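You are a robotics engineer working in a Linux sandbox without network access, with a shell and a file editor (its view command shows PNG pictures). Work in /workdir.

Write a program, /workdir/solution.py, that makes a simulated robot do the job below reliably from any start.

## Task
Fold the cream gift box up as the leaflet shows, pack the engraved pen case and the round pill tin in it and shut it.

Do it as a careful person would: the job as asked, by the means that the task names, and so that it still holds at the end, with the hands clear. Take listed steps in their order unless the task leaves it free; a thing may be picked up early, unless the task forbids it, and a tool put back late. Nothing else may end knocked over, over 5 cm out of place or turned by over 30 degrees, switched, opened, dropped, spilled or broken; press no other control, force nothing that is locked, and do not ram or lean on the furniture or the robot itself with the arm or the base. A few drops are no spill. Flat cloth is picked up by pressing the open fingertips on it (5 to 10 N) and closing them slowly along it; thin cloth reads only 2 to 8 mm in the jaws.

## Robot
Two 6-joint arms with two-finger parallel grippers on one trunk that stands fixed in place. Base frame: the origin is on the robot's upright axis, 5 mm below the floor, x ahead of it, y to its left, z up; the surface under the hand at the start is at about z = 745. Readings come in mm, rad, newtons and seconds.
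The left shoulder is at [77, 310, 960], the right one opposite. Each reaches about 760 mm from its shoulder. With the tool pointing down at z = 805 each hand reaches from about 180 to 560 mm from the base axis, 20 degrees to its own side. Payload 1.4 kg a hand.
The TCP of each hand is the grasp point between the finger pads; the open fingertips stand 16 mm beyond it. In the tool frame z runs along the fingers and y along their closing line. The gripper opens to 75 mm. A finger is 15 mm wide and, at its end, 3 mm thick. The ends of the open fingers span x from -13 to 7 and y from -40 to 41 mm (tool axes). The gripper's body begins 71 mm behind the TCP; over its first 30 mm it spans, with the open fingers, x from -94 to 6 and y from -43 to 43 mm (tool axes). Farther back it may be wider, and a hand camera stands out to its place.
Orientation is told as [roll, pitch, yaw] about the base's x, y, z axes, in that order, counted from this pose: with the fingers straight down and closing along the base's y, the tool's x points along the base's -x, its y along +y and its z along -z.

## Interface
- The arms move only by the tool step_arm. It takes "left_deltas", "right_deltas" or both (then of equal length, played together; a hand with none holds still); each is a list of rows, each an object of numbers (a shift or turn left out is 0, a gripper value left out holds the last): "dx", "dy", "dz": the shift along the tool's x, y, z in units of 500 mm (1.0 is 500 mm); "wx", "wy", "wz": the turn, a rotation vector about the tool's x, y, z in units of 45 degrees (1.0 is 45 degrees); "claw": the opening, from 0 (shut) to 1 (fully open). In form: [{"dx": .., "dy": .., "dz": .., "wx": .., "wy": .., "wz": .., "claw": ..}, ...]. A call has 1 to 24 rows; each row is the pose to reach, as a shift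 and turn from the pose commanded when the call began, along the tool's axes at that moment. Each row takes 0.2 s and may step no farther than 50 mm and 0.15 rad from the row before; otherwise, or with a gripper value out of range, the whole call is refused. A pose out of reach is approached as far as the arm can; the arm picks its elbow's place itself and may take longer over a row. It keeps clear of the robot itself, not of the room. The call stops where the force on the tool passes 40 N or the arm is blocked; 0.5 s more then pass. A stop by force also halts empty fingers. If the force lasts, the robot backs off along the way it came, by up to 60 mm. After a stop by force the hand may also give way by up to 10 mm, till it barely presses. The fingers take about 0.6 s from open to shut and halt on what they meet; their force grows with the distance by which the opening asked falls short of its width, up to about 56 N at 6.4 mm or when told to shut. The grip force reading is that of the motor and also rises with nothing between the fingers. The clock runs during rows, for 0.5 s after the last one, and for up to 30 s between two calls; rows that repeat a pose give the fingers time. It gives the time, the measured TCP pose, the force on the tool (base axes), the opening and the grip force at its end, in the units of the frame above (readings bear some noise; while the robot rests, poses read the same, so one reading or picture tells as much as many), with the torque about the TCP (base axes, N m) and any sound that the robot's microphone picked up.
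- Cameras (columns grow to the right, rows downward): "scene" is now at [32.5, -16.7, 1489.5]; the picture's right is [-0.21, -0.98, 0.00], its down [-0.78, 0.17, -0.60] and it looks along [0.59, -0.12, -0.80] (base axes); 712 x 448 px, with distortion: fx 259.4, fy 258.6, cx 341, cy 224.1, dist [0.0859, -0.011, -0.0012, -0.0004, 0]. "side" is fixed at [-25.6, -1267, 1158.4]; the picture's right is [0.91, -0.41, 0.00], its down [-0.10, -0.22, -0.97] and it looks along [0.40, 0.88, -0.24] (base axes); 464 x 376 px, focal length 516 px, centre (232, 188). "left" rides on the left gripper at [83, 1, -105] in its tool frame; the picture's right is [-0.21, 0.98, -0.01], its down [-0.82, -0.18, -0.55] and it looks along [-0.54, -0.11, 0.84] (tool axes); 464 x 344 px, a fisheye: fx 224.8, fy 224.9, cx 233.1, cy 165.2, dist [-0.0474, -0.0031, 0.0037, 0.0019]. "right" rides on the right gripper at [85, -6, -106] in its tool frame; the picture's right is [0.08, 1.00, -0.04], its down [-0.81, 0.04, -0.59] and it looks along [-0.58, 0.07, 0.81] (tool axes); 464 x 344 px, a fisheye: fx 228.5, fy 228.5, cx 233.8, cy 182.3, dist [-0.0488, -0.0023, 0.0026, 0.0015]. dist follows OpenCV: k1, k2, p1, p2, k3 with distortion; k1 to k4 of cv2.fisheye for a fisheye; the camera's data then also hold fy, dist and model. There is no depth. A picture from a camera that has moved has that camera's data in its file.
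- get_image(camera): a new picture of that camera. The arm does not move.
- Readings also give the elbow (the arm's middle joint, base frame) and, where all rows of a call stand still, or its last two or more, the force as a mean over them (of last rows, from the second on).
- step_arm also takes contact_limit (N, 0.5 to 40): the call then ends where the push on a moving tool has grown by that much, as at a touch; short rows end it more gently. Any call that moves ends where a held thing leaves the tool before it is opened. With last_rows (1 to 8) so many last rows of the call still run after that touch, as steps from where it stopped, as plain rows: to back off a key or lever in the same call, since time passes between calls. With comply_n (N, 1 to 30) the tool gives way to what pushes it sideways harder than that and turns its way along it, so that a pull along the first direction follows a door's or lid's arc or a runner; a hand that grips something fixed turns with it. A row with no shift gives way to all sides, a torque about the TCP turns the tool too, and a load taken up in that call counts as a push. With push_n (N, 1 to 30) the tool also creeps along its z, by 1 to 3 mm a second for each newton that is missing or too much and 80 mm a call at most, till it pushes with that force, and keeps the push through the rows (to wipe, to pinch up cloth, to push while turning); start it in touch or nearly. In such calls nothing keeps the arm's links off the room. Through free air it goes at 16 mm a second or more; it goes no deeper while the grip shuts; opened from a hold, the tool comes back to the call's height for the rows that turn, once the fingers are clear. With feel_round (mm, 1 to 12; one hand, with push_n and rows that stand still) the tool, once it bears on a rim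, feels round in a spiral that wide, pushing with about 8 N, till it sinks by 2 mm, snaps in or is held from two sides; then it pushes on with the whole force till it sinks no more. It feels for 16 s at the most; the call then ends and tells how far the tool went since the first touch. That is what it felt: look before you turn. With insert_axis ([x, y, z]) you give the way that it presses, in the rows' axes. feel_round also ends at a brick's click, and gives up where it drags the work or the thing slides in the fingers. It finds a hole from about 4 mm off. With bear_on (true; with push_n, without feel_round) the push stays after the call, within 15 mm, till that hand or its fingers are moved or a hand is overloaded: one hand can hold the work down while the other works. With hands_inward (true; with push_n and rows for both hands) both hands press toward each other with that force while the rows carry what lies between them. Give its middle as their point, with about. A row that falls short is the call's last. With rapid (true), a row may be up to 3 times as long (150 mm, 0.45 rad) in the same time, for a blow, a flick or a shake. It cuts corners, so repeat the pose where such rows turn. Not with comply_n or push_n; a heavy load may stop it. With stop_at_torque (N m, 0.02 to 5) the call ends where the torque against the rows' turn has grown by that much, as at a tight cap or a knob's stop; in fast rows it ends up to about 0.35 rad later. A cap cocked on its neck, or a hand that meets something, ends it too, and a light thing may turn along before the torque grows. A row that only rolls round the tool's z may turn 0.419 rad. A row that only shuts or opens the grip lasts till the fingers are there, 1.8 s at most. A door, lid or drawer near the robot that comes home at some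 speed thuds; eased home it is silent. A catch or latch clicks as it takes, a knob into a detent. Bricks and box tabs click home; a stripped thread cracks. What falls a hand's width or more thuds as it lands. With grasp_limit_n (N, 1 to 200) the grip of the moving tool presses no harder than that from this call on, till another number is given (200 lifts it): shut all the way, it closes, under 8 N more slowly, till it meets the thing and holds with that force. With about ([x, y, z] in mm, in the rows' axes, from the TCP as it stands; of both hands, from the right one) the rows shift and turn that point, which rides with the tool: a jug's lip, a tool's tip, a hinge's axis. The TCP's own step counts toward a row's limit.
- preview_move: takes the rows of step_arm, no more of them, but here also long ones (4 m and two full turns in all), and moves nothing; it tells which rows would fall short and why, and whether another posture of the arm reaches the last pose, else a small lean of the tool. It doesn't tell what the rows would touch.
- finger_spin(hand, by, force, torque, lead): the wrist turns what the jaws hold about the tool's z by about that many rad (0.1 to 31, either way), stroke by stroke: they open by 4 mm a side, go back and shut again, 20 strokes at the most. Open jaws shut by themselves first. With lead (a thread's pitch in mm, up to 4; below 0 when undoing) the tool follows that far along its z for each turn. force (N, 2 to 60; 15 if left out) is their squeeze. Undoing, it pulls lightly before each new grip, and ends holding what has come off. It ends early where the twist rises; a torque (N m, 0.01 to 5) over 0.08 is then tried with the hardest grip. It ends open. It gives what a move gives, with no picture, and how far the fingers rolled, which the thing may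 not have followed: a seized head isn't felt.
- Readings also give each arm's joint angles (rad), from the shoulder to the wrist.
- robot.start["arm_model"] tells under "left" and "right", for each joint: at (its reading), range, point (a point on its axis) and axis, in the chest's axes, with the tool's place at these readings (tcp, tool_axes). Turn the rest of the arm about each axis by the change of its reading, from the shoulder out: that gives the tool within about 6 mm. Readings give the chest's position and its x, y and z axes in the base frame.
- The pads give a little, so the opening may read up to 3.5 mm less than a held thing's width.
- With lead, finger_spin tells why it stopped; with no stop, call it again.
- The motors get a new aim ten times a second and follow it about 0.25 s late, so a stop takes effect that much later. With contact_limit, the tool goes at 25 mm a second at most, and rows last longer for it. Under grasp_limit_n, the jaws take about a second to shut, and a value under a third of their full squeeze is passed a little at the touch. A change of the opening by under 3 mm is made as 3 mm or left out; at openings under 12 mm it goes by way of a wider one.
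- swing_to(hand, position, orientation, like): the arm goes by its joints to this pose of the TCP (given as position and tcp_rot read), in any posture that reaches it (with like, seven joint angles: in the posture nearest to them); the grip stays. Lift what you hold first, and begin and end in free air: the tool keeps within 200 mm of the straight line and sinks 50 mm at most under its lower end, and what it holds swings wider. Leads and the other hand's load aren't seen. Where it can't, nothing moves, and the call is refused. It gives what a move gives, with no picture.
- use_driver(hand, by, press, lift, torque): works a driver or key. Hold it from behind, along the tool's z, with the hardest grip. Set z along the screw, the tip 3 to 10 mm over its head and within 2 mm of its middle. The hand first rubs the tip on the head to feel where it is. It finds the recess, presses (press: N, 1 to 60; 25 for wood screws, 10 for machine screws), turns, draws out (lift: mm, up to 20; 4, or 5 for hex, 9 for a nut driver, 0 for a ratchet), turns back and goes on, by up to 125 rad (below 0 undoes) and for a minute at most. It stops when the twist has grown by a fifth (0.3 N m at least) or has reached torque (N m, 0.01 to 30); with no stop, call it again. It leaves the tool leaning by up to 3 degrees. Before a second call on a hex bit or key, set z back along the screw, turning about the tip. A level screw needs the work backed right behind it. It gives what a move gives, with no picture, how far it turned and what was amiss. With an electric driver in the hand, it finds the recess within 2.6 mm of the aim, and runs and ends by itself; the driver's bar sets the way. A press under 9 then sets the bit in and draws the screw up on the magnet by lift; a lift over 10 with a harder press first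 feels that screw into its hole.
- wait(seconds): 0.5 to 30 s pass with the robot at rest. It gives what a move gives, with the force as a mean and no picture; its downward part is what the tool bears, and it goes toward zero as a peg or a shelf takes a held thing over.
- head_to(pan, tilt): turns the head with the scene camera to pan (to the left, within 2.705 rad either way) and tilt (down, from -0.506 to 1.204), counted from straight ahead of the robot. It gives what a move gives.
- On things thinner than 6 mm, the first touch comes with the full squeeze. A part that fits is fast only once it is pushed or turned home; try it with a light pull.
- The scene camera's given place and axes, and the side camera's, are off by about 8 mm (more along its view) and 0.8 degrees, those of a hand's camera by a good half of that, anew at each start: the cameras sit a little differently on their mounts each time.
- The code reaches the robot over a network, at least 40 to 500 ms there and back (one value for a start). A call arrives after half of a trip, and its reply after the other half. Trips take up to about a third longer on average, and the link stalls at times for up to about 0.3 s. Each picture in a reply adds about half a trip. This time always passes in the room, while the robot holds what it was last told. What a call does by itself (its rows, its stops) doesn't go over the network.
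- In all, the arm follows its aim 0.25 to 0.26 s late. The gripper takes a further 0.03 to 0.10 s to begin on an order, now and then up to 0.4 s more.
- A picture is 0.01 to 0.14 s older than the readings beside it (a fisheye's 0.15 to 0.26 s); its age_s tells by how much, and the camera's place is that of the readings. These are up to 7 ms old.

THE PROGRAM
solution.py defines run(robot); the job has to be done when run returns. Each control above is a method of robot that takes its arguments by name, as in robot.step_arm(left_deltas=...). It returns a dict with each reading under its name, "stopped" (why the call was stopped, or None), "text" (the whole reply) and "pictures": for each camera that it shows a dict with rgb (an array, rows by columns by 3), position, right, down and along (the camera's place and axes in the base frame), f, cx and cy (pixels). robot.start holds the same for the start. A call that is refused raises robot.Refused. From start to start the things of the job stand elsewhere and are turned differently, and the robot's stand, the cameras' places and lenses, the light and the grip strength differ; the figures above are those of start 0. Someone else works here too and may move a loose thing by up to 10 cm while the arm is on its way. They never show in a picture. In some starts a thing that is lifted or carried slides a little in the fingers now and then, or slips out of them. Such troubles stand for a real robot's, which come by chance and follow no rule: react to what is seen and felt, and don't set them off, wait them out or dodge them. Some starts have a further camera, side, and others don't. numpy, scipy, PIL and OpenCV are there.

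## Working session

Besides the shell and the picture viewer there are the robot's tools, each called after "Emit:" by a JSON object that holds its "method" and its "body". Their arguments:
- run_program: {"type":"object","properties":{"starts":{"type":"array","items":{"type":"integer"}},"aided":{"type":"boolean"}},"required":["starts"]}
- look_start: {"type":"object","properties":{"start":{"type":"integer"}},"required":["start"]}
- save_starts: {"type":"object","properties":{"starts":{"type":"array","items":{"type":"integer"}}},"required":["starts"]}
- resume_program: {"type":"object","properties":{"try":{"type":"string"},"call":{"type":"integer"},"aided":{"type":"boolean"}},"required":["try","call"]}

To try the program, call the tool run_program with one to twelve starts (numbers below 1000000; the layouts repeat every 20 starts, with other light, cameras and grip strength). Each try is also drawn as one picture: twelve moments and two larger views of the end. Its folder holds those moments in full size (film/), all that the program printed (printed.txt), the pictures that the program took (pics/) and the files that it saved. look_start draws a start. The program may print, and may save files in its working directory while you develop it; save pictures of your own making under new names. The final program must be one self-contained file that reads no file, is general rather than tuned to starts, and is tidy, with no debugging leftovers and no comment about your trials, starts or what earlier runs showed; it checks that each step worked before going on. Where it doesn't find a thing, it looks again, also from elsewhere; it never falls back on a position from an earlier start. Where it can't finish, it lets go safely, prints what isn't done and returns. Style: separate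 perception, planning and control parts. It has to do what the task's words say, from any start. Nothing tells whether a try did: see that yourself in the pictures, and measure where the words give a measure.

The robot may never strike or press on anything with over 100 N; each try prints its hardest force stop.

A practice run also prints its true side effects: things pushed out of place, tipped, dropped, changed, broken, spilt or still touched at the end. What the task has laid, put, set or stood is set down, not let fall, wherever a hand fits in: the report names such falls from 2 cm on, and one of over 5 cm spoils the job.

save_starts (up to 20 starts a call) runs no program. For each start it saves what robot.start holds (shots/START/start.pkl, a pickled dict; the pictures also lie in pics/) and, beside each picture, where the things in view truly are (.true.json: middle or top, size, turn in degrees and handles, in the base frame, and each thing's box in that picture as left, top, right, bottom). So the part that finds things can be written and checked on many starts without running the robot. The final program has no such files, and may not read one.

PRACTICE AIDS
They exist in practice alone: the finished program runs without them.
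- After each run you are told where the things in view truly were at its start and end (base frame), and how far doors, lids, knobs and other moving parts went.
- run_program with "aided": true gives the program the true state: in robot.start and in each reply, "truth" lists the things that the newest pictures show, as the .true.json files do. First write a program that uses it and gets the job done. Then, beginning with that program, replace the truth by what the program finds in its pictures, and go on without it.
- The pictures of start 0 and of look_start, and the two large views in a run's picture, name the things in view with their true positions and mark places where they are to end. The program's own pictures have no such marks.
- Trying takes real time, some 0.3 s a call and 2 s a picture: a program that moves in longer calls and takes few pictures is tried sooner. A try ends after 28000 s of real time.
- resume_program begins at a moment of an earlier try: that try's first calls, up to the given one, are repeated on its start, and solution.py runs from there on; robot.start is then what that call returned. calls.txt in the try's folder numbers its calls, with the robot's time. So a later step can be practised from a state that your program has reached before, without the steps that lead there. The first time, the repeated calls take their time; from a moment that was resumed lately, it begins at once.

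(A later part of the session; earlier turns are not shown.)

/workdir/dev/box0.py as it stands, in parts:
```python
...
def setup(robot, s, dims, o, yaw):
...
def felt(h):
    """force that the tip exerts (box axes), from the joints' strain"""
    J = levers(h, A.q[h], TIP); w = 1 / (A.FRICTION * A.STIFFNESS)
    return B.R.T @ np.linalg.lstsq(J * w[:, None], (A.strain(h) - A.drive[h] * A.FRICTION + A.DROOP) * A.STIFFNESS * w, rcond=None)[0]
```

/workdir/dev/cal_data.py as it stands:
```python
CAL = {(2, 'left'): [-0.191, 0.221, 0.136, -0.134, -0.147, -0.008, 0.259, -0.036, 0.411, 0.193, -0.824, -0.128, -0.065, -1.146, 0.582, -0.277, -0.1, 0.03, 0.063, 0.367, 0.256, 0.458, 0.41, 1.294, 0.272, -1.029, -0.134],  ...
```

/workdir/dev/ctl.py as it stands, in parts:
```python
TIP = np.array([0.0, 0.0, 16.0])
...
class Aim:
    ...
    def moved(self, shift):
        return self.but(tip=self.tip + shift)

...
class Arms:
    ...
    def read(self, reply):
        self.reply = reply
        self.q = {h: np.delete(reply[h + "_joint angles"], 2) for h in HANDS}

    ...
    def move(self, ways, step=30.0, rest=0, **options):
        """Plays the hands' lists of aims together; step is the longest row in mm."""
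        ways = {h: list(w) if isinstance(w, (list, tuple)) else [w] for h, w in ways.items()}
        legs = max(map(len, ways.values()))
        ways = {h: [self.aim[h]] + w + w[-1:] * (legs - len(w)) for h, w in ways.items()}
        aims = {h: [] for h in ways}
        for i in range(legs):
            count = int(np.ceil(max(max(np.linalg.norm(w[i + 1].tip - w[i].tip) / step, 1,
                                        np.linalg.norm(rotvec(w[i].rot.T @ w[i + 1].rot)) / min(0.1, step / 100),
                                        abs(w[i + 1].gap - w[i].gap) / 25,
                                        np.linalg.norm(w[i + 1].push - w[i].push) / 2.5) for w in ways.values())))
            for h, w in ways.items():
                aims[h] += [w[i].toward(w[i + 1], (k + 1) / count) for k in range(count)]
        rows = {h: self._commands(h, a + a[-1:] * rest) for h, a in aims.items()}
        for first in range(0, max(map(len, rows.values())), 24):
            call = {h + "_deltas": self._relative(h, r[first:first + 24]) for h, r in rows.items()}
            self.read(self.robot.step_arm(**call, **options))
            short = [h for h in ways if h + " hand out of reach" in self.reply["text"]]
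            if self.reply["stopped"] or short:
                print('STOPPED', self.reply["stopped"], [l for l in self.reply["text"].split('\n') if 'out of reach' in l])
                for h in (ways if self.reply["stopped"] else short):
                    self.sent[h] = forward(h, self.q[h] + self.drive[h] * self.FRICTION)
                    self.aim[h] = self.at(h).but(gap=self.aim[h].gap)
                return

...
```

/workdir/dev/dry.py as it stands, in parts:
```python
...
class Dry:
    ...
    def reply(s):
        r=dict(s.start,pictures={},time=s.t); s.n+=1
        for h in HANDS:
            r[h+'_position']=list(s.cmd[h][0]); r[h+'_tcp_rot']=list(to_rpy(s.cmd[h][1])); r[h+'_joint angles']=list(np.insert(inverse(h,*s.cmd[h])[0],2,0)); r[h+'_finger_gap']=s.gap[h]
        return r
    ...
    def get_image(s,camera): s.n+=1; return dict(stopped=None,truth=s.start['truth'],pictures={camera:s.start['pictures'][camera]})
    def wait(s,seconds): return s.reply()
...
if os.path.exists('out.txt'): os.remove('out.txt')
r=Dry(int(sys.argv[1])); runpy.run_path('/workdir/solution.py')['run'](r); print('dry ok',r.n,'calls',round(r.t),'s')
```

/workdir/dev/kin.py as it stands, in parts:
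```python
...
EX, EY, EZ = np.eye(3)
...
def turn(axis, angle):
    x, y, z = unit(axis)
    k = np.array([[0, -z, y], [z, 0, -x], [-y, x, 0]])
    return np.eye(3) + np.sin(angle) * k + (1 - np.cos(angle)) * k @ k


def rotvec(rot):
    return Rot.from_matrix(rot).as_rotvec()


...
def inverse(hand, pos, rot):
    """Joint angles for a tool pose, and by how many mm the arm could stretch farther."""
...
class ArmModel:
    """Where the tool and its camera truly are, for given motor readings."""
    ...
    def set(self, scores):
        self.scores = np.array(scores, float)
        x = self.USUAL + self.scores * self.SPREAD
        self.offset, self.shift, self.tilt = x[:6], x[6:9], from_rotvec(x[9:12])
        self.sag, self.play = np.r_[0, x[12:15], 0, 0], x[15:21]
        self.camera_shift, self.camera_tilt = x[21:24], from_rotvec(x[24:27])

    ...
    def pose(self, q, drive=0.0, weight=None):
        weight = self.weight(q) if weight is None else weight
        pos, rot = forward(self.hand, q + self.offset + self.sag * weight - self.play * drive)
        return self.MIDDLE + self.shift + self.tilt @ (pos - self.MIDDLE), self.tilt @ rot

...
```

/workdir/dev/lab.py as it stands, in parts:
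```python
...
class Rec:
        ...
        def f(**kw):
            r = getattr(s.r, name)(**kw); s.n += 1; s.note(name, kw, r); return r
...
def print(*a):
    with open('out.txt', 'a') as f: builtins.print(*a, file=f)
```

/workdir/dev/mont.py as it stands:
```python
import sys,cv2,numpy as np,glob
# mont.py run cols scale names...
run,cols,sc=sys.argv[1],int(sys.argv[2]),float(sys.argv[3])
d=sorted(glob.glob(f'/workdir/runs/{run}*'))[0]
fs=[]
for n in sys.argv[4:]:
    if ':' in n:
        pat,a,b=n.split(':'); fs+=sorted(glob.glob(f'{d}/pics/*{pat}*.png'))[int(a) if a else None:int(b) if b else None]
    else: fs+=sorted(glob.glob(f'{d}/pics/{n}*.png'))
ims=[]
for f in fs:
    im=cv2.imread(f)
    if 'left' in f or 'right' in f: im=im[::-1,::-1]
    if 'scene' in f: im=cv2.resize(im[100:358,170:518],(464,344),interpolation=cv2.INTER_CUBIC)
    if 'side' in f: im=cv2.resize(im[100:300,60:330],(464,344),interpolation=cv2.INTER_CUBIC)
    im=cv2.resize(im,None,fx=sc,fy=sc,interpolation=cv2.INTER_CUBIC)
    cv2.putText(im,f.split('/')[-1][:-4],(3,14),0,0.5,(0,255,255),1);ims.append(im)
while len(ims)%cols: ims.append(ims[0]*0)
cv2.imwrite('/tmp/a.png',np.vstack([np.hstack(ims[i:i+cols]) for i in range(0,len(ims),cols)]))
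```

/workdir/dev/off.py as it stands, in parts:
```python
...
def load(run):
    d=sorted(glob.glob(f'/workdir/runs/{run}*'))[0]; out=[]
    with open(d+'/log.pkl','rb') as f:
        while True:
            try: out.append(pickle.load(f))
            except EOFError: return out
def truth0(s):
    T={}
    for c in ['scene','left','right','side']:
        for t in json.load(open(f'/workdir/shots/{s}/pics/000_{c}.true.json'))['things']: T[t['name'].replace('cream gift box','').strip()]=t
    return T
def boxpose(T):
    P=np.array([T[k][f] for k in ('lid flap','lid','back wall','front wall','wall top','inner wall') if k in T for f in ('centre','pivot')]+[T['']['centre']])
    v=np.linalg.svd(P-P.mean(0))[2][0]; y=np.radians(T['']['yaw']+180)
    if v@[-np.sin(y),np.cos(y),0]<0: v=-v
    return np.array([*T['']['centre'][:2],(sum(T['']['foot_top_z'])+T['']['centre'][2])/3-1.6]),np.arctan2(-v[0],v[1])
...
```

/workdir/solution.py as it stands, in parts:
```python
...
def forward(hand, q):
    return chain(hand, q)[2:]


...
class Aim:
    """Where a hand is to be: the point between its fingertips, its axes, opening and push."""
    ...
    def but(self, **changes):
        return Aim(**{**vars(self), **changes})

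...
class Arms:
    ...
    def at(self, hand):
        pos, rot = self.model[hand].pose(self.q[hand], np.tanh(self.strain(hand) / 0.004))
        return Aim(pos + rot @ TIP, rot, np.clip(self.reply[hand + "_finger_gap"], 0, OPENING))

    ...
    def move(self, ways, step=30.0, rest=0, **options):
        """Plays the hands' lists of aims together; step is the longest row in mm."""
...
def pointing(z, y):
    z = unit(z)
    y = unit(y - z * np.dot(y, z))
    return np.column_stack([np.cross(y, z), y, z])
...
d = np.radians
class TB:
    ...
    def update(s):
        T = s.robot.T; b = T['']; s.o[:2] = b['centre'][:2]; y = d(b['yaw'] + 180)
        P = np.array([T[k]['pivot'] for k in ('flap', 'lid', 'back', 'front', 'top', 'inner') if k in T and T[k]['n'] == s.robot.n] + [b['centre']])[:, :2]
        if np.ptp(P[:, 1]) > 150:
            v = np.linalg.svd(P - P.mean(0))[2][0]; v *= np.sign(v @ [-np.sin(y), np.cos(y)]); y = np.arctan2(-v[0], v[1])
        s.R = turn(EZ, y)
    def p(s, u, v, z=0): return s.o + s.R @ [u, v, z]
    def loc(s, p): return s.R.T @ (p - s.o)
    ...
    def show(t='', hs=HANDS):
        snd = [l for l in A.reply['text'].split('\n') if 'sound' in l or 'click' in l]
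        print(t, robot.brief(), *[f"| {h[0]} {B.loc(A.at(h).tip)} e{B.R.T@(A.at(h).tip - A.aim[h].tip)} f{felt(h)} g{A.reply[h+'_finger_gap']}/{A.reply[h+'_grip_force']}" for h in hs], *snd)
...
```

Emit:
{"method": "run_program", "body": {"starts": [2], "aided": true}}

```text
start 2: the program crashed; ended at 31 s after 13 calls; force stops 0; side effects: none; picture: runs/018_start2/film.png
truly, at the start (base frame, mm): cream gift box middle [381.0, 112.0, 740.0], turned -168.0 degrees; engraved pen case middle [459.0, -290.0, 749.0], turned 173.0 degrees; cream gift box inside top [381.0, 110.0, 742.0], turned -168.0 degrees; round pill tin middle [393.0, 386.0, 748.0], turned 4.0 degrees; cream gift box wall top middle [354.0, 241.0, 740.0], turned to -0.0 degrees (shut 90.0, open 0.0); cream gift box front wall middle [360.0, 215.0, 740.0], turned to -0.0 degrees (shut 90.0, open 0.0); cream gift box inner wall middle [349.0, 267.0, 740.0], turned to 0.0 degrees (shut 90.0, open 0.0); cream gift box left front ear middle [478.0, 242.0, 740.0], turned to -0.0 degrees (shut 90.0, open 0.0); cream gift box right front ear middle [240.0, 193.0, 740.0], turned to -0.0 degrees (shut 90.0, open 0.0); cream gift box left side middle [500.0, 136.0, 740.0], turned to 0.0 degrees (shut 90.0, open 0.0); cream gift box right side middle [262.0, 88.0, 740.0], turned to 0.0 degrees (shut 90.0, open 0.0); cream gift box back wall middle [402.0, 9.0, 740.0], turned to -0.0 degrees (shut 90.0, open 0.0); cream gift box left back ear middle [521.0, 34.0, 740.0], turned to 0.0 degrees (shut 90.0, open 0.0); cream gift box right back ear middle [283.0, -15.0, 740.0], turned to 0.0 degrees (shut 90.0, open 0.0); cream gift box lid flap middle [441.0, -182.0, 740.0],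 turned to 0.0 degrees (shut 90.0, open 0.0); cream gift box lid middle [422.0, -89.0, 740.0], turned to 0.0 degrees (shut 90.0, open 0.0)
truly, at the end (base frame, mm): cream gift box middle [381.0, 112.0, 740.0], turned -168.0 degrees; engraved pen case middle [459.0, -290.0, 749.0], turned 173.0 degrees; cream gift box inside top [381.0, 110.0, 742.0], turned -168.0 degrees; round pill tin middle [393.0, 386.0, 748.0], turned 4.0 degrees; cream gift box left side middle [500.0, 136.0, 740.0], turned to 0.0 degrees (shut 90.0, open 0.0); cream gift box left front ear middle [478.0, 242.0, 740.0], turned to 0.0 degrees (shut 90.0, open 0.0); cream gift box left back ear middle [520.0, 34.0, 740.0], turned to 0.0 degrees (shut 90.0, open 0.0); cream gift box front wall middle [359.0, 215.0, 740.0], turned to 0.0 degrees (shut 90.0, open 0.0); cream gift box wall top middle [354.0, 241.0, 740.0], turned to -0.0 degrees (shut 90.0, open 0.0); cream gift box inner wall middle [349.0, 267.0, 740.0], turned to -0.0 degrees (shut 90.0, open 0.0); cream gift box back wall middle [402.0, 9.0, 740.0], turned to -0.0 degrees (shut 90.0, open 0.0); cream gift box left lid wing middle [531.0, -70.0, 740.0], turned to 0.0 degrees (shut 90.0, open 0.0); cream gift box right side middle [261.0, 87.0, 740.0], turned to -0.0 degrees (shut 90.0, open 0.0); cream gift box right front ear middle [240.0, 193.0, 740.0], turned to 0.0 degrees (shut 90.0, open 0.0); cream gift box lid middle [422.0, -89.0, 740.0], turned to 0.0 degrees (shut 90.0, open 0.0); cream gift box right back ear middle [283.0, -15.0, 740.0], turned to 0.0 degrees (shut 90.0, open 0.0)
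truly, parts that move: cream gift box wall top turns from 90 (shut) to 0 (open) degrees: -0 at the start, -0 to -0 on the way, -0 at the end; cream gift box front wall turns from 90 (shut) to 0 (open) degrees: -0 at the start, -0 to -0 on the way, 0 at the end; cream gift box inner wall turns from 90 (shut) to 0 (open) degrees: 0 at the start, 0 to 0 on the way, -0 at the end; cream gift box left front ear turns from 90 (shut) to 0 (open) degrees: -0 at the start, -0 to -0 on the way, 0 at the end; cream gift box right front ear turns from 90 (shut) to 0 (open) degrees: -0 at the start, -0 to -0 on the way, 0 at the end; cream gift box left side turns from 90 (shut) to 0 (open) degrees: 0 at the start, 0 to 3.6 on the way, 0 at the end; cream gift box right side turns from 90 (shut) to 0 (open) degrees: 0 at the start, 0 to 0 on the way, -0 at the end; cream gift box back wall turns from 90 (shut) to 0 (open) degrees: -0 at the start, -0 to -0 on the way, -0 at the end
Traceback (most recent call last):
  File "solution.py", line 341, in run
    roll(robot, 'left', 'L', (a, 30), (1, 0, 0), H, 1, top=44)
    ~~~~^^^^^^^^^^^^^^^^^^^^^^^^^^^^^^^^^^^^^^^^^^^^^^^^^^^^^^
  File "solution.py", line 337, in roll
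    assert now(robot, name) > 8
           ^^^^^^^^^^^^^^^^^^^^
AssertionError
```

```bash
cd /workdir && bash dev/out; python3 dev/mont.py 018 4 0.8 right:1: scene:1:
```

```text
== 018_start2
roll L (0, 3.6, 47.9, 6.5) (11, 0, 46.6, 0.1) (22, 0, 46.2, 0.1) (33, 0, 42.8, 0.1) (44, 0, 42.5, 0.2)
ease #12 box [382, 112, 740] -169 t0 | l [111.9 28.3 17.9] e[0.8 -1.7 -3.7] f[-3 1.5 -1.2] g43.2/0.0
off #13 box [381, 112, 740] -168 t0 Traceback (most recent call last):
  File "/workdir/dev/mont.py", line 19, in <module>
    cv2.imwrite('/tmp/a.png',np.vstack([np.hstack(ims[i:i+cols]) for i in range(0,len(ims),cols)]))
                             ~~~~~~~~~^^^^^^^^^^^^^^^^^^^^^^^^^^^^^^^^^^^^^^^^^^^^^^^^^^^^^^^^^^^^
    return _nx.concatenate(arrs, 0, dtype=dtype, casting=casting)
           ~~~~~~~~~~~~~~~^^^^^^^^^^^^^^^^^^^^^^^^^^^^^^^^^^^^^^^
ValueError: need at least one array to concatenate
```

```bash
cd /workdir && cat > dev/trace.py <<'E'
exec(open('/workdir/dev/off.py').read());exec(open('/workdir/dev/ctl.py').read())
run,s,h,n0,n1=sys.argv[1],int(sys.argv[2]),sys.argv[3],int(sys.argv[4]),int(sys.argv[5])
o,yaw=boxpose(truth0(s)); Rb=turn(EZ,yaw); M=ArmModel(h); M.set(CAL[s,h])
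for n,name,kw,r,st in load(run)[n0:n1+1]:
    if 'left_position' not in r: continue
    q=np.delete(r[h+'_joint angles'],2); e=inverse(h,*st[0][h])[0]-q; p,R=M.pose(q,np.tanh(e/.004)); aim=st[1][h]
    print(n,r['time'],'tip',Rb.T@(p+R@TIP-o),'aim',Rb.T@(aim['tip']-o),'roterr',np.degrees(Rb.T@rotvec(R@aim['rot'].T)),'strain',(e*1000).astype(int),'gap',aim['gap'],r[h+'_finger_gap'],r[h+'_grip_force'],'F',Rb.T@r[h+'_ft_force'],(Rb.T@r[h+'_torque']*100).astype(int))
E
python3 dev/trace.py 016 2 left 20 28; python3 dev/trace.py 017 2 left 1 9;  python3 dev/trace.py 018 2 left 1 8; python3 - <<'E'
import cv2,glob,numpy as np
fs=[sorted(glob.glob(f'/workdir/runs/{r}*/pics/*left.png'))[i] for r,i in (('016',1),('016',2),('018',1))]
cv2.imwrite('/tmp/a.png',np.hstack([cv2.resize(cv2.imread(f)[::-1,::-1][110:230,160:290],None,fx=3.5,fy=3.5,interpolation=cv2.INTER_CUBIC) for f in fs]))
E
```

```text
21 52.5 tip [116.3  21.7  30. ] aim [117.9  21.8  30.8] roterr [-0.4 -0.   0.1] strain [  5  25 -35  23  -4  -9] gap 67.0 66.0 0.0 F [-5.5  3.9  1.2] [ 2 -2  0]
22 55.0 tip [115.7  20.2   0. ] aim [117.9  21.8   0.8] roterr [-0.1  0.2 -0.5] strain [  1  36  11  -9 -17  -2] gap 67.0 66.0 0.0 F [-1.6  1.2  5.7] [ -5 -19   0]
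23 57.0 tip [118.   20.8  -0.4] aim [117.9  21.8   0.8] roterr [-0.1 -0.1 -0.3] strain [  3  35  12  -3 -19  -2] gap 54.0 54.1 0.6 F [-1.1  1.5  4.1] [-5  0  6]
25 60.6 tip [117.   19.4  -3.4] aim [117.9  21.8   1.2] roterr [-0.1 -0.3 -0.4] strain [  1 104  52  -3 -62   5] gap 54.0 54.1 0.0 F [ 3.4 -2.8 19. ] [ -4 -53  -9]
26 62.6 tip [118.   19.3  -3.9] aim [117.9  21.8   1.2] roterr [-0.  -0.5 -0.6] strain [  1 102  54  -1 -64   7] gap 47.0 49.3 16.3 F [ 2.7 -1.3 17.2] [ 7 22  1]
27 64.6 tip [118.1  20.1  -0.9] aim [117.9  21.8   4.9] roterr [-1.2  0.7 -0.5] strain [  9  94  65   0 -54  26] gap 47.0 49.0 14.4 F [ 5.9 -2.5 18.9] [ 7 62 -3]
28 66.3 tip [117.5  20.1   1.2] aim [117.7  21.8   6.8] roterr [-1.1  1.  -0.5] strain [  8  90  71  -3 -62  30] gap 47.0 49.0 13.8 F [ 6.  -1.1 18. ] [ 6 71 -9]
1 3.6 tip [118.   30.2  31.8] aim [118.4  29.9  30.8] roterr [-0.1 -0.   0.2] strain [  5  19 -16   8  -8 -10] gap 67.0 66.0 0.0 F [-5.8  4.7  0.2] [ 5 -7  4]
2 6.2 tip [116.4  27.7  -0.2] aim [118.4  29.9   0.8] roterr [-0.   0.1 -0.2] strain [  1  35  13  -8 -18  -8] gap 67.0 66.0 0.1 F [-0.8  1.7  5.3] [  1 -15   3]
3 8.3 tip [117.2  27.4  -0.3] aim [118.4  29.9   0.8] roterr [-0.1 -0.1 -0.2] strain [  1  35  13  -5 -19  -8] gap 54.0 54.1 0.2 F [-0.4  1.7  3.9] [ 1 -1  0]
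5 11.9 tip [117.4  29.3  -3. ] aim [118.5  29.9   1.2] roterr [-0.2  0.1 -0.3] strain [  5 102  54 -10 -58   8] gap 54.0 54.1 0.1 F [ 0.3 -0.3 17.6] [  0 -47  -5]
6 18.5 tip [119.5  29.3  -3.5] aim [118.5  29.9   1.2] roterr [-0.  -0.4 -0.3] strain [  5 100  56  -4 -64   8] gap 41.0 47.6 10.6 F [ 1.3  1.2 16.9] [ 8 17 -1]
7 20.0 tip [119.4  28.6  -2.2] aim [118.5  29.9   3.1] roterr [-0.8  0.5 -0.3] strain [  8  92  70 -10 -55  18] gap 41.0 47.3 10.5 F [ 5.6 -3.1 17.7] [ 4 52 -1]
8 22.2 tip [118.6  28.1   3.5] aim [117.9  29.9   9. ] roterr [-1.5  0.8 -0.6] strain [  9  92  63  13 -70  37] gap 41.0 46.9 7.6 F [ 3.2 -1.4 19.4] [16 62 -5]
9 24.5 tip [115.6  27.9   7.1] aim [115.9  29.9  14.7] roterr [-1.4  1.  -0.6] strain [  4  82  58  33 -98  45] gap 41.0 42.2 0.1 F [ 1.2 -1.  18.6] [  6  42 -17]
1 3.7 tip [117.9  29.2  31.7] aim [118.4  29.9  30.8] roterr [-0.4  0.2 -0.1] strain [  5  18 -14   7  -3  -4] gap 67.0 66.0 0.0 F [-8.5  5.9  0.5] [ 4 -7  5]
2 6.3 tip [117.3  26.8  -0. ] aim [118.4  29.9   0.8] roterr [-0.3 -0.1 -0.4] strain [  1  37  11  -3 -16  -4] gap 67.0 66.0 0.1 F [ 3.4 -2.   5.3] [ 3 -9  4]
3 8.2 tip [120.   28.   -0.9] aim [118.4  29.9   0.8] roterr [-0.3 -0.6 -0.5] strain [  3  37   8   6 -21  -1] gap 54.0 54.1 0.1 F [ 1.4 -0.5  5.9] [  2 -11   5]
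5 11.8 tip [119.3  27.   -3.5] aim [118.5  29.9   1.2] roterr [-0.3 -0.3 -0.5] strain [  3  98  61  -5 -60   8] gap 54.0 54.1 0.1 F [ 4.2 -2.8 17.6] [ -1 -49  -5]
6 13.7 tip [119.9  28.1  -3.5] aim [118.5  29.9   1.2] roterr [-0.3 -0.3 -0.3] strain [  5  98  61  -5 -60   8] gap 46.5 47.9 6.7 F [ 4.7 -1.4 17.6] [ 9 20 -1]
7 15.3 tip [119.4  27.5  -2. ] aim [118.5  29.9   3.1] roterr [-1.1  0.5 -0.4] strain [  8  94  68  -7 -50  20] gap 46.5 47.9 6.5 F [ 5.6 -3.3 17.9] [ 5 52 -1]
8 17.6 tip [118.6  27.3   2.4] aim [118.   29.9   8.1] roterr [-1.4  0.5 -0.4] strain [  6  93  60  15 -70  30] gap 46.5 46.6 0.1 F [ 4.  -1.7 18.5] [ 6 43  2]
```

View /tmp/a.png

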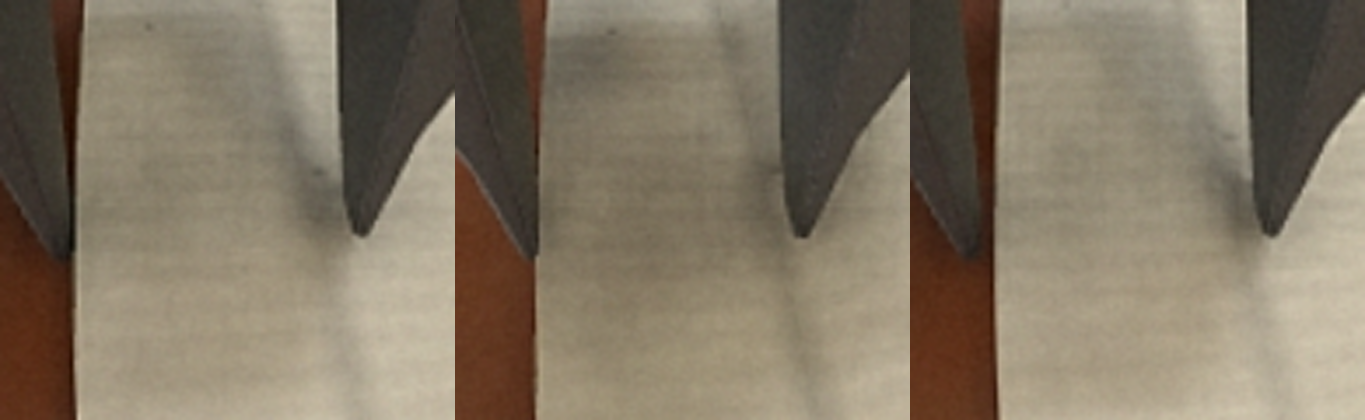

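```bash
cd /workdir && cat > dev/ops0.py <<'E'
def now(robot, k): return robot.T[k]['now'] if k in robot.T else None
def roll(robot, h, name, hinge, out, Lp, sgn, top=40, P=25, lean=0):
    out = np.array(out, float); ax = np.cross(out, EZ); span = Lp + 14
    def G(ang, point, side, span, gap, push=(0, 0, 0)):
        T = turn(ax, d(ang)); R = T @ turn(out, d(lean)) @ pointing(-EZ, sgn * out)
        return Aim(B.p(*(point - side * T @ out * span / 2)), B.R @ R, gap, B.R @ push)
    edge = np.array([*hinge, 0]) + out * Lp
    A.move({h: G(-8, edge + out * 7 + EZ * 25, 1, span, span)})
    robot.get_image(camera=h)
    A.move({h: [G(-8, edge + out * 7, 1, span, span), G(-8, edge + out * 7, 1, span, span, -2 * EZ), G(-8, edge - out * 2, 1, span, span, -2 * EZ - 1.5 * out)]}, step=5, rest=1); show('seat', [h])
    t0 = -np.degrees(2.6 / span); edge += out * np.dot(B.loc(A.at(h).tip) + out * span / 2 - edge, out)
    inner = edge - out * span + EZ * 3.2
    A.move({h: [G(t0, inner, -1, span, span, -3 * EZ), G(t0, inner, -1, span, span, -P * EZ)]}, step=5); gap = span - 5; span -= 3
    A.move({h: G(t0, inner, -1, span, gap, -P * EZ)}); o = []
    for ang in np.linspace(4, top, 5):
        while A.reply[h + '_grip_force'] < 13 and A.reply[h + '_finger_gap'] > Lp:
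            gap -= 3.2; o.append((A.reply[h + '_finger_gap'], A.reply[h + '_grip_force'])); A.move({h: A.aim[h].but(gap=gap)})
        A.move({h: G(ang, inner, -1, A.reply[h + '_finger_gap'], gap, -P * turn(ax, d(ang / 3)) @ EZ)}, step=4); o.append((round(ang), now(robot, name), A.reply[h + '_finger_gap'], A.reply[h + '_grip_force']))
    print('roll', name, *o)
    A.move({h: A.aim[h].but(push=[0, 0, -2], gap=gap + 8)})
    A.move({h: [G(ang - 10, inner + 5 * EZ, -1, 75, 75), G(ang - 10, inner + 70 * EZ, -1, 75, 75), G(0, inner + 100 * EZ, -1, 75, 75)]}, step=15); show('off', [])
    B.update()
    assert now(robot, name) > 8
E
bash dev/mk e8 && sed 's/    assert now/    #/' solution.py > /tmp/s.py && sed -i "s|runpy.run_path('/workdir/solution.py')|runpy.run_path(sys.argv[2] if len(sys.argv)>2 else '/workdir/solution.py')|" dev/dry.py && python3 dev/dry.py 2 /tmp/s.py
```

```text
dry ok 42 calls 71 s
```

Emit:
{"method": "run_program", "body": {"starts": [2], "aided": true}}

```text
start 2: the program crashed; ended at 36 s after 15 calls; force stops 1, the hardest at 40 N; side effects: none; picture: runs/019_start2/film.png
truly, at the start (base frame, mm): cream gift box middle [381.0, 112.0, 740.0], turned -168.0 degrees; engraved pen case middle [459.0, -290.0, 749.0], turned 173.0 degrees; cream gift box inside top [381.0, 110.0, 742.0], turned -168.0 degrees; round pill tin middle [393.0, 386.0, 748.0], turned 4.0 degrees; cream gift box wall top middle [354.0, 241.0, 740.0], turned to -0.0 degrees (shut 90.0, open 0.0); cream gift box front wall middle [360.0, 215.0, 740.0], turned to -0.0 degrees (shut 90.0, open 0.0); cream gift box inner wall middle [349.0, 267.0, 740.0], turned to 0.0 degrees (shut 90.0, open 0.0); cream gift box left front ear middle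 [478.0, 242.0, 740.0], turned to -0.0 degrees (shut 90.0, open 0.0); cream gift box right front ear middle [240.0, 193.0, 740.0], turned to -0.0 degrees (shut 90.0, open 0.0); cream gift box left side middle [500.0, 136.0, 740.0], turned to 0.0 degrees (shut 90.0, open 0.0); cream gift box right side middle [262.0, 88.0, 740.0], turned to 0.0 degrees (shut 90.0, open 0.0); cream gift box back wall middle [402.0, 9.0, 740.0], turned to -0.0 degrees (shut 90.0, open 0.0); cream gift box left back ear middle [521.0, 34.0, 740.0], turned to 0.0 degrees (shut 90.0, open 0.0); cream gift box right back ear middle [283.0, -15.0, 740.0], turned to 0.0 degrees (shut 90.0, open 0.0); cream gift box lid flap middle [441.0, -182.0, 740.0], turned to 0.0 degrees (shut 90.0, open 0.0); cream gift box lid middle [422.0, -89.0, 740.0], turned to 0.0 degrees (shut 90.0, open 0.0)
truly, at the end (base frame, mm): cream gift box middle [377.0, 111.0, 740.0], turned -168.0 degrees; engraved pen case middle [459.0, -290.0, 749.0], turned 173.0 degrees; cream gift box inside top [378.0, 109.0, 742.0], turned -168.0 degrees; round pill tin middle [393.0, 386.0, 748.0], turned 4.0 degrees; cream gift box left side middle [496.0, 136.0, 741.0], turned to 3.3 degrees (shut 90.0, open 0.0); cream gift box left front ear middle [473.0, 242.0, 741.0], turned to 0.0 degrees (shut 90.0, open 0.0); cream gift box left back ear middle [518.0, 34.0, 741.0], turned to 0.0 degrees (shut 90.0, open 0.0); cream gift box front wall middle [355.0, 213.0, 740.0], turned to 0.1 degrees (shut 90.0, open 0.0); cream gift box wall top middle [349.0, 240.0, 740.0], turned to 0.0 degrees (shut 90.0, open 0.0); cream gift box inner wall middle [344.0, 265.0, 740.0], turned to 0.0 degrees (shut 90.0, open 0.0); cream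 gift box back wall middle [399.0, 8.0, 740.0], turned to -0.0 degrees (shut 90.0, open 0.0); cream gift box left lid wing middle [530.0, -69.0, 740.0], turned to 0.0 degrees (shut 90.0, open 0.0); cream gift box right side middle [258.0, 85.0, 740.0], turned to 0.0 degrees (shut 90.0, open 0.0); cream gift box right front ear middle [236.0, 191.0, 740.0], turned to 0.0 degrees (shut 90.0, open 0.0); cream gift box lid middle [420.0, -90.0, 740.0], turned to 0.0 degrees (shut 90.0, open 0.0); cream gift box right back ear middle [280.0, -17.0, 740.0], turned to 0.0 degrees (shut 90.0, open 0.0)
truly, parts that move: cream gift box wall top turns from 90 (shut) to 0 (open) degrees: -0 at the start, -0 to -0 on the way, 0 at the end; cream gift box front wall turns from 90 (shut) to 0 (open) degrees: -0 at the start, -0 to 0.1 on the way, 0.1 at the end; cream gift box inner wall turns from 90 (shut) to 0 (open) degrees: 0 at the start, 0 to 0 on the way, 0 at the end; cream gift box left front ear turns from 90 (shut) to 0 (open) degrees: -0 at the start, -0 to -0 on the way, 0 at the end; cream gift box right front ear turns from 90 (shut) to 0 (open) degrees: -0 at the start, -0 to -0 on the way, 0 at the end; cream gift box left side turns from 90 (shut) to 0 (open) degrees: 0 at the start, 0 to 19 on the way, 3.3 at the end; cream gift box right side turns from 90 (shut) to 0 (open) degrees: 0 at the start, 0 to 0 on the way, 0 at the end; cream gift box back wall turns from 90 (shut) to 0 (open) degrees: -0 at the start, -0 to -0 on the way, -0 at the end
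Traceback (most recent call last):
  File "solution.py", line 344, in run
    roll(robot, 'left', 'L', (a, 30), (1, 0, 0), H, 1, top=44)
    ~~~~^^^^^^^^^^^^^^^^^^^^^^^^^^^^^^^^^^^^^^^^^^^^^^^^^^^^^^
  File "solution.py", line 340, in roll
    assert now(robot, name) > 8
           ^^^^^^^^^^^^^^^^^^^^
AssertionError
```

```bash
cd /workdir && bash dev/out; python3 dev/mont.py 019 4 0.8 right:1: scene:1:
```

```text
== 019_start2
seat #3 box [381, 112, 740] -168 t0 | l [117.9 28 2.6] e[5.1 -2 -1.7] f[-3.8 1.1 1.4] g60.2/1.1
STOPPED stopped in row 1 (left hand): the force on the tool passed its limit at 40 N (the readings are from after the stop); the commanded pose is now the measured one []
roll L (55.8, 0.0) (4, 7.3, 54.7, 13.2) (14, 19, 54.1, 8.8) (54.1, 8.8) (49.3, 0.1) (24, 3.3, 45.6, 0.0) (34, 3.3, 45.2, 0.1) (44, 3.3, 44.9, 0.1)
off #15 box [377, 111, 740] -168 t0 L=3Traceback (most recent call last):
  File "/workdir/dev/mont.py", line 19, in <module>
    cv2.imwrite('/tmp/a.png',np.vstack([np.hstack(ims[i:i+cols]) for i in range(0,len(ims),cols)]))
                             ~~~~~~~~~^^^^^^^^^^^^^^^^^^^^^^^^^^^^^^^^^^^^^^^^^^^^^^^^^^^^^^^^^^^^
    return _nx.concatenate(arrs, 0, dtype=dtype, casting=casting)
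           ~~~~~~~~~~~~~~~^^^^^^^^^^^^^^^^^^^^^^^^^^^^^^^^^^^^^^^
ValueError: need at least one array to concatenate
```

```bash
cd /workdir && python3 dev/trace.py 019 2 left 1 14 | cut -c1-210; python3 - <<'E'
exec(open('/workdir/dev/off.py').read())
for n,name,kw,r,st in load('019'):
    if r.get('stopped'): print(n, r['text'][:600])
E
```

```text
1 4.1 tip [121.   29.3  29.6] aim [121.8  29.9  29.1] roterr [-0.2  0.1 -0.1] strain [  4  16 -14   7  -5  -6] gap 61.0 59.8 0.0 F [-0.9  1.5  0.5] [7 0 2]
3 7.6 tip [118.   27.9   2.5] aim [112.8  29.9   4.1] roterr [-0.9 -1.1  0.2] strain [ 12   3   9  26 -26  13] gap 61.0 60.2 1.1 F [ 7.7 -1.9  2. ] [ 1 -3 -4]
4 10.8 tip [117.7  27.7  -3.2] aim [117.9  29.9   1.8] roterr [-0.3 -0.1 -0.3] strain [  2 114  64  -8 -68   6] gap 61.0 59.8 0.2 F [ 2.8 -1.3 20. ] [10 48  5]
5 12.6 tip [114.7  27.3  -3.5] aim [116.4  29.9   1.8] roterr [-0.3  0.4 -0.3] strain [  2 108  73 -19 -64   6] gap 56.0 55.8 0.0 F [ 3.5 -0.4 19.1] [12 38 -1]
6 13.8 tip [113.9  27.9  -4.1] aim [116.4  29.9   1.8] roterr [-0.2  0.6 -0.4] strain [  2 108  70 -19 -64   8] gap 52.8 55.1 14.2 F [ 4.1 -3.1 19.7] [ 6 35  2]
7 15.5 tip [113.2  29.   -1.8] aim [115.   29.9   5. ] roterr [-1.5  1.4 -0.3] strain [ 12 108  69  -4 -56  28] gap 52.8 54.7 13.2 F [ 5.6 -2.  20.3] [10 66 -2]
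8 17.6 tip [111.8  28.6   3. ] aim [114.   29.9   9.7] roterr [-1.2  1.5 -0.6] strain [  7 103  72   3 -85  38] gap 52.8 54.1 8.8 F [ 3.8 -2.5 21.8] [  7  76 -12]
9 19.0 tip [118.   28.5   7.6] aim [114.   29.9   9.7] roterr [-1.1  0.2 -0.5] strain [   9  108   78   10 -100   41] gap 49.599999999999994 49.3 0.1 F [ 0.3 -0.9  0.7] [ 2 -6  0]
10 20.8 tip [116.7  26.4   7. ] aim [117.7  27.8   7.6] roterr [-0.5  0.3 -0.1] strain [  5 -13   6  -6  19   8] gap 46.39999999999999 46.2 0.1 F [-1.9  0.8  0.2] [ 3 -4  0]
11 24.0 tip [110.4  27.1   5.2] aim [108.6  29.9  12.5] roterr [-1.6  1.3 -1.1] strain [   8   94   73   28 -104   59] gap 46.39999999999999 45.6 0.0 F [ 0.9  1.  23.4] [ 10  48 -13]
12 26.0 tip [110.   26.7  10.1] aim [106.4  29.9  15.8] roterr [-2.2  0.5 -0.7] strain [   6   94   58   62 -132   59] gap 46.39999999999999 45.2 0.1 F [-2.4  0.5 23.9] [10 46 -8]
13 28.0 tip [107.8  27.   13.6] aim [103.7  29.9  18.8] roterr [-1.9 -0.4 -0.5] strain [   0  106   47   83 -176   47] gap 46.39999999999999 44.9 0.1 F [-6.3  1.9 26.4] [12 42  6]
14 31.6 tip [111.2  26.3  21.2] aim [103.7  29.9  18.8] roterr [-1.  -1.9 -0.2] strain [  8  13  13  49 -14  10] gap 54.39999999999999 54.4 0.0 F [1.1 1.  3.5] [ 1 -6  0]
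9 time: 19.0
left_position: [486.5, 157.8, 764.1]
left_tcp_rot: [0.239, -0.025, -1.386]
left_ft_force: [0.5, -0.8, 0.7]
left_mean force: [3.3, -0.28, 22.09]
left_torque: [0.04, -0.06, 0.0]
left_finger_gap: 49.3
left_grip_force: 0.1
left_joint angles: [0.445, 0.822, 0.0, 1.581, 0.531, 1.691, -0.949]
left_elbow: [253.0, 207.8, 1140.1]
right_position: [363.5, -467.4, 952.0]
right_tcp_rot: [-0.021, -0.003, -0.004]
right_ft_force: [1.1, -0.4, -0.9]
right_mean force: [0.5, -0.29, 0.24]
right_torque: [0.0, 0.01, -0.02]
right_finger_gap: 75.1
right_grip_force: 0.1
right_joint angles: [-0.442, 0.433, 0.0
```

```bash
cd /workdir && python3 - <<'E'
s=open('dev/ctl.py').read()
s=s.replace("""                    self.sent[h] = forward(h, self.q[h] + self.drive[h] * self.FRICTION)""","""                    self.sent[h] = forward(h, self.q[h] + self.drive[h] * self.FRICTION * (not self.reply["stopped"]))""")
open('dev/ctl.py','w').write(s)
E
cat > dev/ops0.py <<'E'
def now(robot, k): return robot.T[k]['now'] if k in robot.T else None
def roll(robot, h, name, hinge, out, Lp, sgn, top=36, P=24, lean=0, e=8, N=None, bite=5.5):
    out = np.array(out, float); ax = np.cross(out, EZ); span = Lp + e + 6
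    inner = np.array([*hinge, 3.2]) - out * e
    def G(ang, z, span, gap, P=0):
        T = turn(ax, d(ang)); R = T @ turn(out, d(lean)) @ pointing(-EZ, sgn * out)
        return Aim(B.p(*(inner + EZ * z + T @ out * span / 2)), B.R @ R, gap, B.R @ turn(ax, d(ang / 3)) @ [0, 0, -P])
    def st(): return (A.reply[h + '_finger_gap'], A.reply[h + '_grip_force'], round(float(B.R.T @ A.reply[h + '_torque'] @ ax), 1))
    t0 = -np.degrees(2.7 / span)
    A.move({h: G(t0, 25, span, span)})
    robot.get_image(camera=h)
    A.move({h: [G(t0, 0, span, span), G(t0, 0, span, span, 8)]}, step=5); o = [st()]; gap = span
    while A.reply[h + '_grip_force'] < 2 and gap > Lp + 3:
        gap -= 3.2; A.move({h: G(t0, 0, gap, gap, 10)}); o.append(st())
    span = A.reply[h + '_finger_gap']
    A.move({h: G(t0, 0, span, gap, P)})
    if N: gap = 0; A.aim[h].gap = 0; A.move({h: G(t0, 0, span, 0, P)}, grasp_limit_n=N)
    else: gap = span - bite; A.move({h: G(t0, 0, span, gap, P)}, grasp_limit_n=200)
    o.append(st())
    for ang in np.linspace(6, top, 4):
        A.move({h: G(ang, 0, span, gap, P)}, step=4); o.append((round(ang), now(robot, name), *st()))
    print('roll', name, *o)
    A.aim[h].gap = span + 6
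    A.move({h: A.aim[h].but(push=[0, 0, 0])})
    A.move({h: [G(ang - 10, 5, 75, 75), G(ang - 10, 70, 75, 75), G(0, 100, 75, 75)]}, step=15); show('off', [])
    B.update()
    return now(robot, name) > 8
E
python3 - <<'E'
s=open('/workdir/dev/e8.py').read()
s=s.replace("    roll(robot, 'left', 'L', (a, 30), (1, 0, 0), H, 1, top=44)\n","""    roll(robot, 'left', 'inner', (0, b + H + 6.4), (0, 1, 0), H, 1, N=18, e=5)
    roll(robot, 'left', 'R', (-a, 30), (-1, 0, 0), H, -1, N=14)
    assert roll(robot, 'left', 'L', (a, 30), (1, 0, 0), H, 1, bite=8) or roll(robot, 'left', 'L', (a, 30), (1, 0, 0), H, 1, N=16)
""")
open('/workdir/dev/e8.py','w').write(s)
E
bash dev/mk e8 && sed 's/    assert roll/    roll/' solution.py > /tmp/s.py && python3 dev/dry.py 2 /tmp/s.py
```

```text
dry ok 86 calls 138 s
```

Emit:
{"method": "run_program", "body": {"starts": [2], "aided": true}}

```text
start 2: the program ran to its end; ended at 187 s after 69 calls; force stops 0; side effects: gift box back is still touched; picture: runs/020_start2/film.png
truly, at the start (base frame, mm): cream gift box middle [381.0, 112.0, 740.0], turned -168.0 degrees; engraved pen case middle [459.0, -290.0, 749.0], turned 173.0 degrees; cream gift box inside top [381.0, 110.0, 742.0], turned -168.0 degrees; round pill tin middle [393.0, 386.0, 748.0], turned 4.0 degrees; cream gift box wall top middle [354.0, 241.0, 740.0], turned to -0.0 degrees (shut 90.0, open 0.0); cream gift box front wall middle [360.0, 215.0, 740.0], turned to -0.0 degrees (shut 90.0, open 0.0); cream gift box inner wall middle [349.0, 267.0, 740.0], turned to 0.0 degrees (shut 90.0, open 0.0); cream gift box left front ear middle [478.0, 242.0, 740.0], turned to -0.0 degrees (shut 90.0, open 0.0); cream gift box right front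 ear middle [240.0, 193.0, 740.0], turned to -0.0 degrees (shut 90.0, open 0.0); cream gift box left side middle [500.0, 136.0, 740.0], turned to 0.0 degrees (shut 90.0, open 0.0); cream gift box right side middle [262.0, 88.0, 740.0], turned to 0.0 degrees (shut 90.0, open 0.0); cream gift box back wall middle [402.0, 9.0, 740.0], turned to -0.0 degrees (shut 90.0, open 0.0); cream gift box left back ear middle [521.0, 34.0, 740.0], turned to 0.0 degrees (shut 90.0, open 0.0); cream gift box right back ear middle [283.0, -15.0, 740.0], turned to 0.0 degrees (shut 90.0, open 0.0); cream gift box lid flap middle [441.0, -182.0, 740.0], turned to 0.0 degrees (shut 90.0, open 0.0); cream gift box lid middle [422.0, -89.0, 740.0], turned to 0.0 degrees (shut 90.0, open 0.0)
truly, at the end (base frame, mm): cream gift box middle [380.0, 109.0, 740.0], turned -169.0 degrees; engraved pen case middle [459.0, -290.0, 749.0], turned 173.0 degrees; cream gift box inside top [381.0, 108.0, 742.0], turned -169.0 degrees; round pill tin middle [393.0, 386.0, 748.0], turned 4.0 degrees; cream gift box back wall middle [400.0, 6.0, 740.0], turned to -0.0 degrees (shut 90.0, open 0.0); cream gift box left side middle [499.0, 132.0, 746.0], turned to 14.8 degrees (shut 90.0, open 0.0); cream gift box left back ear middle [518.0, 29.0, 746.0], turned to 0.1 degrees (shut 90.0, open 0.0); cream gift box lid middle [419.0, -92.0, 740.0], turned to 0.0 degrees (shut 90.0, open 0.0); cream gift box left front ear middle [479.0, 238.0, 746.0], turned to -0.0 degrees (shut 90.0, open 0.0); cream gift box front wall middle [360.0, 212.0, 740.0], turned to 0.2 degrees (shut 90.0, open 0.0); cream gift box left lid wing middle [529.0, -74.0, 740.0], turned to 0.0 degrees (shut 90.0, open 0.0);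 cream gift box wall top middle [355.0, 239.0, 740.0], turned to 0.1 degrees (shut 90.0, open 0.0); cream gift box right back ear middle [281.0, -16.0, 742.0], turned to 0.1 degrees (shut 90.0, open 0.0); cream gift box inner wall middle [351.0, 264.0, 745.0], turned to 11.2 degrees (shut 90.0, open 0.0); cream gift box right lid wing middle [310.0, -116.0, 740.0], turned to 0.0 degrees (shut 90.0, open 0.0); cream gift box right side middle [261.0, 86.0, 742.0], turned to 3.7 degrees (shut 90.0, open 0.0)
truly, parts that move: cream gift box wall top turns from 90 (shut) to 0 (open) degrees: -0 at the start, -1.1 to 9.9 on the way, 0.1 at the end; cream gift box front wall turns from 90 (shut) to 0 (open) degrees: -0 at the start, -0.6 to 0.2 on the way, 0.2 at the end; cream gift box inner wall turns from 90 (shut) to 0 (open) degrees: 0 at the start, 0 to 32.1 on the way, 11.2 at the end; cream gift box left front ear turns from 90 (shut) to 0 (open) degrees: -0 at the start, -0 to -0 on the way, -0 at the end; cream gift box right front ear turns from 90 (shut) to 0 (open) degrees: -0 at the start, -0 to -0 on the way, -0 at the end; cream gift box left side turns from 90 (shut) to 0 (open) degrees: 0 at the start, 0 to 38.9 on the way, 14.8 at the end; cream gift box right side turns from 90 (shut) to 0 (open) degrees: 0 at the start, 0 to 10 on the way, 3.7 at the end; cream gift box back wall turns from 90 (shut) to 0 (open) degrees: -0 at the start, -0 to 0.1 on the way, -0 at the end
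```

```bash
cd /workdir && bash dev/out; python3 dev/mont.py 020 4 0.8 right:1: scene:1:
```

```text
== 020_start2
roll inner (57.8, 0.1, 0.2) (55.1, 1.3, 0.0) (52, 0, -0.2) (48.6, 4.8, -0.2) (47.9, 15.8, -0.4) (6, 6.5, 47.9, 15, -0.6) (16, 12.1, 47.6, 16.6, -0.5) (26, 20.8, 46.2, 13.8, -0.5) (36, 32.1, 41.1, 15, -0.4)
off #14 box [381, 110, 740] -168 t0 inner=11
roll R (59.8, 0.1, -0.1) (56.8, 0.1, -0.3) (53.7, 0, -0.3) (52, 7, -0.4) (51.7, 16.6, -0.5) (6, 10, 51.3, 14.1, -0.7) (16, 4, 40.8, 0, -0.2) (26, 4, 8.2, 0, -0.1) (36, 3.8, 0, 0, -0.1)
off #28 box [385, 111, 740] -170 t0 R=4 inner=11
roll L (59.8, 0.2, 0.3) (56.8, 0.1, -0.2) (54.1, 1.2, -0.2) (51.3, 2.3, -0.2) (45.6, 13.3, -0.3) (6, 9.8, 45.6, 12.7, -0.6) (16, 19.9, 45.2, 10.3, -0.6) (26, 29.4, 44.5, 7, -0.6) (36, 38.9, 43.9, 3.6, -0.6)
off #42 box [380, 109, 740] -169 t0 L=15 R=4 inner=11
in #44 box [380, 109, 740] -169 t0 L=15 R=4 inner=11 | l [109 31.1 22.5] e[-1 1.1 -2.9] f[-0.1 -0.1 1.4] g59.8/0.1 | r [27.8 -106 -0.9] e[-2.2 0.5 -3.9] f[-0 -0.4 -10.6] g0.0/40.7
43: 14.8 M32 p[31 24.9] f[-0.2 0.9]; 57: 14.8 M29 p[22.3 29 ] f[-0.3 0.9]; 70: 14.8 M17 p[9.3 31.5] f[-0.1 1.5];
back #49 box [380, 109, 740] -169 t0 L=15 R=4 inner=11
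47: 14.8 M31 p[29.7 26.6] f[-0.4 0.7]; 68: 14.8 M6 p[11.6 31.7] f[-0 0.5]; 90: 14.8 M-7 p[-8 32.9] f[-0.1 1.3];
back #53 box [380, 109, 740] -169 t0 L=15 R=4 inner=11
67: 14.8 M13 p[13.3 32.1] f[-0.2 0.4]; 88: 14.8 M-5 p[-6.4 32.6] f[0 0.7]; 110: 14.8 M-36 p[-21 28] f[-0.2 1.9];
back #58 box [380, 109, 740] -169 t0 L=15 R=4 inner=11
87: 14.8 M-8 p[-5.4 30.9] f[0.1 0.7]; 108: 14.8 M-9 p[-19.5 29.3] f[-0 0.5]; 130: 14.8 M-8 p[-30.8 21.6] f[-0.1 0.3];
back #62 box [380, 109, 740] -169 t0 L=15 R=4 inner=11
107: 14.8 M5 p[-17.6 30.4] f[0 -0.3]; 128: 14.8 M40 p[-29.7 22.5] f[0.2 -1.5]; 150: 14.8 M11 p[-38.5 11.2] f[0.2 -0.3];
back #66 box [380, 109, 740] -169 t0 L=15 R=4 inner=11
wait #67 box [380, 109, 740] -169 t0 L=15 R=4 inner=11
```

```bash
cd /workdir && cat >> dev/ops0.py <<'E'
def push(robot, h, name, hinge, out, Lp, sgn, tops, lean=10, pic=None, f0=2.5):
    out = np.array(out, float); ax = np.cross(out, EZ); o0 = np.array([*hinge, 1.6])
    def F(t, f=0, c=0, dr=0, dz=0):
        t = d(t); R = B.R @ turn(ax, -d(lean)) @ pointing(-EZ, sgn * out)
        z = max(Lp * np.sin(t) - 10, 1.5) if t < np.pi / 2 else (Lp - 10) * np.sin(t)
        x = (Lp * np.cos(t) - (Lp * np.sin(t) - z) * np.tan(d(lean)) if t < d(90 - lean) else z / np.tan(t)) + 1.6 * np.sin(t)
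        return Aim(B.p(*(o0 + out * (x + dr) + EZ * (z + dz))) - R @ [0, sgn * 30, 0], R, 60, B.R @ turn(ax, t) @ (f * EZ - c * out))
    prev = now(robot, name)
    A.move({h: F(prev, dr=10, dz=40)})
    A.move({h: [F(prev, dr=10), F(prev, c=2)]}, step=6)
    for top in tops:
        o = []
        for t0, t in zip(np.linspace(prev, top, 5), np.linspace(prev, top, 5)[1:]):
            A.move({h: [F(x, f0, 3 * (x < 50)) for x in ((t + t0) / 2, t)]}, step=4, rest=1); p = B.loc(A.at(h).tip + A.at(h).rot @ [0, sgn * 30, 0]) - o0; f = felt(h)
            o.append(f"{t:.0f}: {now(robot, name)} M{np.cross(p, f) @ ax:.0f} p{p @ out:.0f},{p[2]:.0f} f{f @ out:.1f},{f[2]:.1f};")
        print(*o); prev = max(top * .5, prev)
        if pic: robot.get_image(camera=pic)
        A.move({h: [F(t) for t in np.linspace(top, prev, 4)]}, step=6); show('back', [])
    A.move({h: [F(prev, dr=15), F(prev, dr=15, dz=60)]}, step=10); show('off', [])
E
cat > dev/e9.py <<'E'
def run(robot):
    robot = setup(robot, 2, (196, 163, 47), (381, 112, 738.6), d(11.7)); W, D, H = B.W, B.D, B.H; B.update()
    a, b = W / 2, D / 2; h = 'left'
    Rr = B.R @ pointing([0, .4, -.9], EY)
    hold = Aim(B.p(30, -b - 25, 3), Rr, 0)
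    A.move(dict(right=hold.moved([0, 0, 30])))
    A.move(dict(right=[hold, hold.but(push=[0, 0, -14])]), step=6)
    robot.get_image(camera='right')
    push(robot, h, 'L', (a, 30), EX, H, 1, (65, 90, 115, 140, 160), pic='right')
    robot.wait(seconds=30); show('wait', [])
E
bash dev/mk e9 020 42
```

```text
(no output)
```

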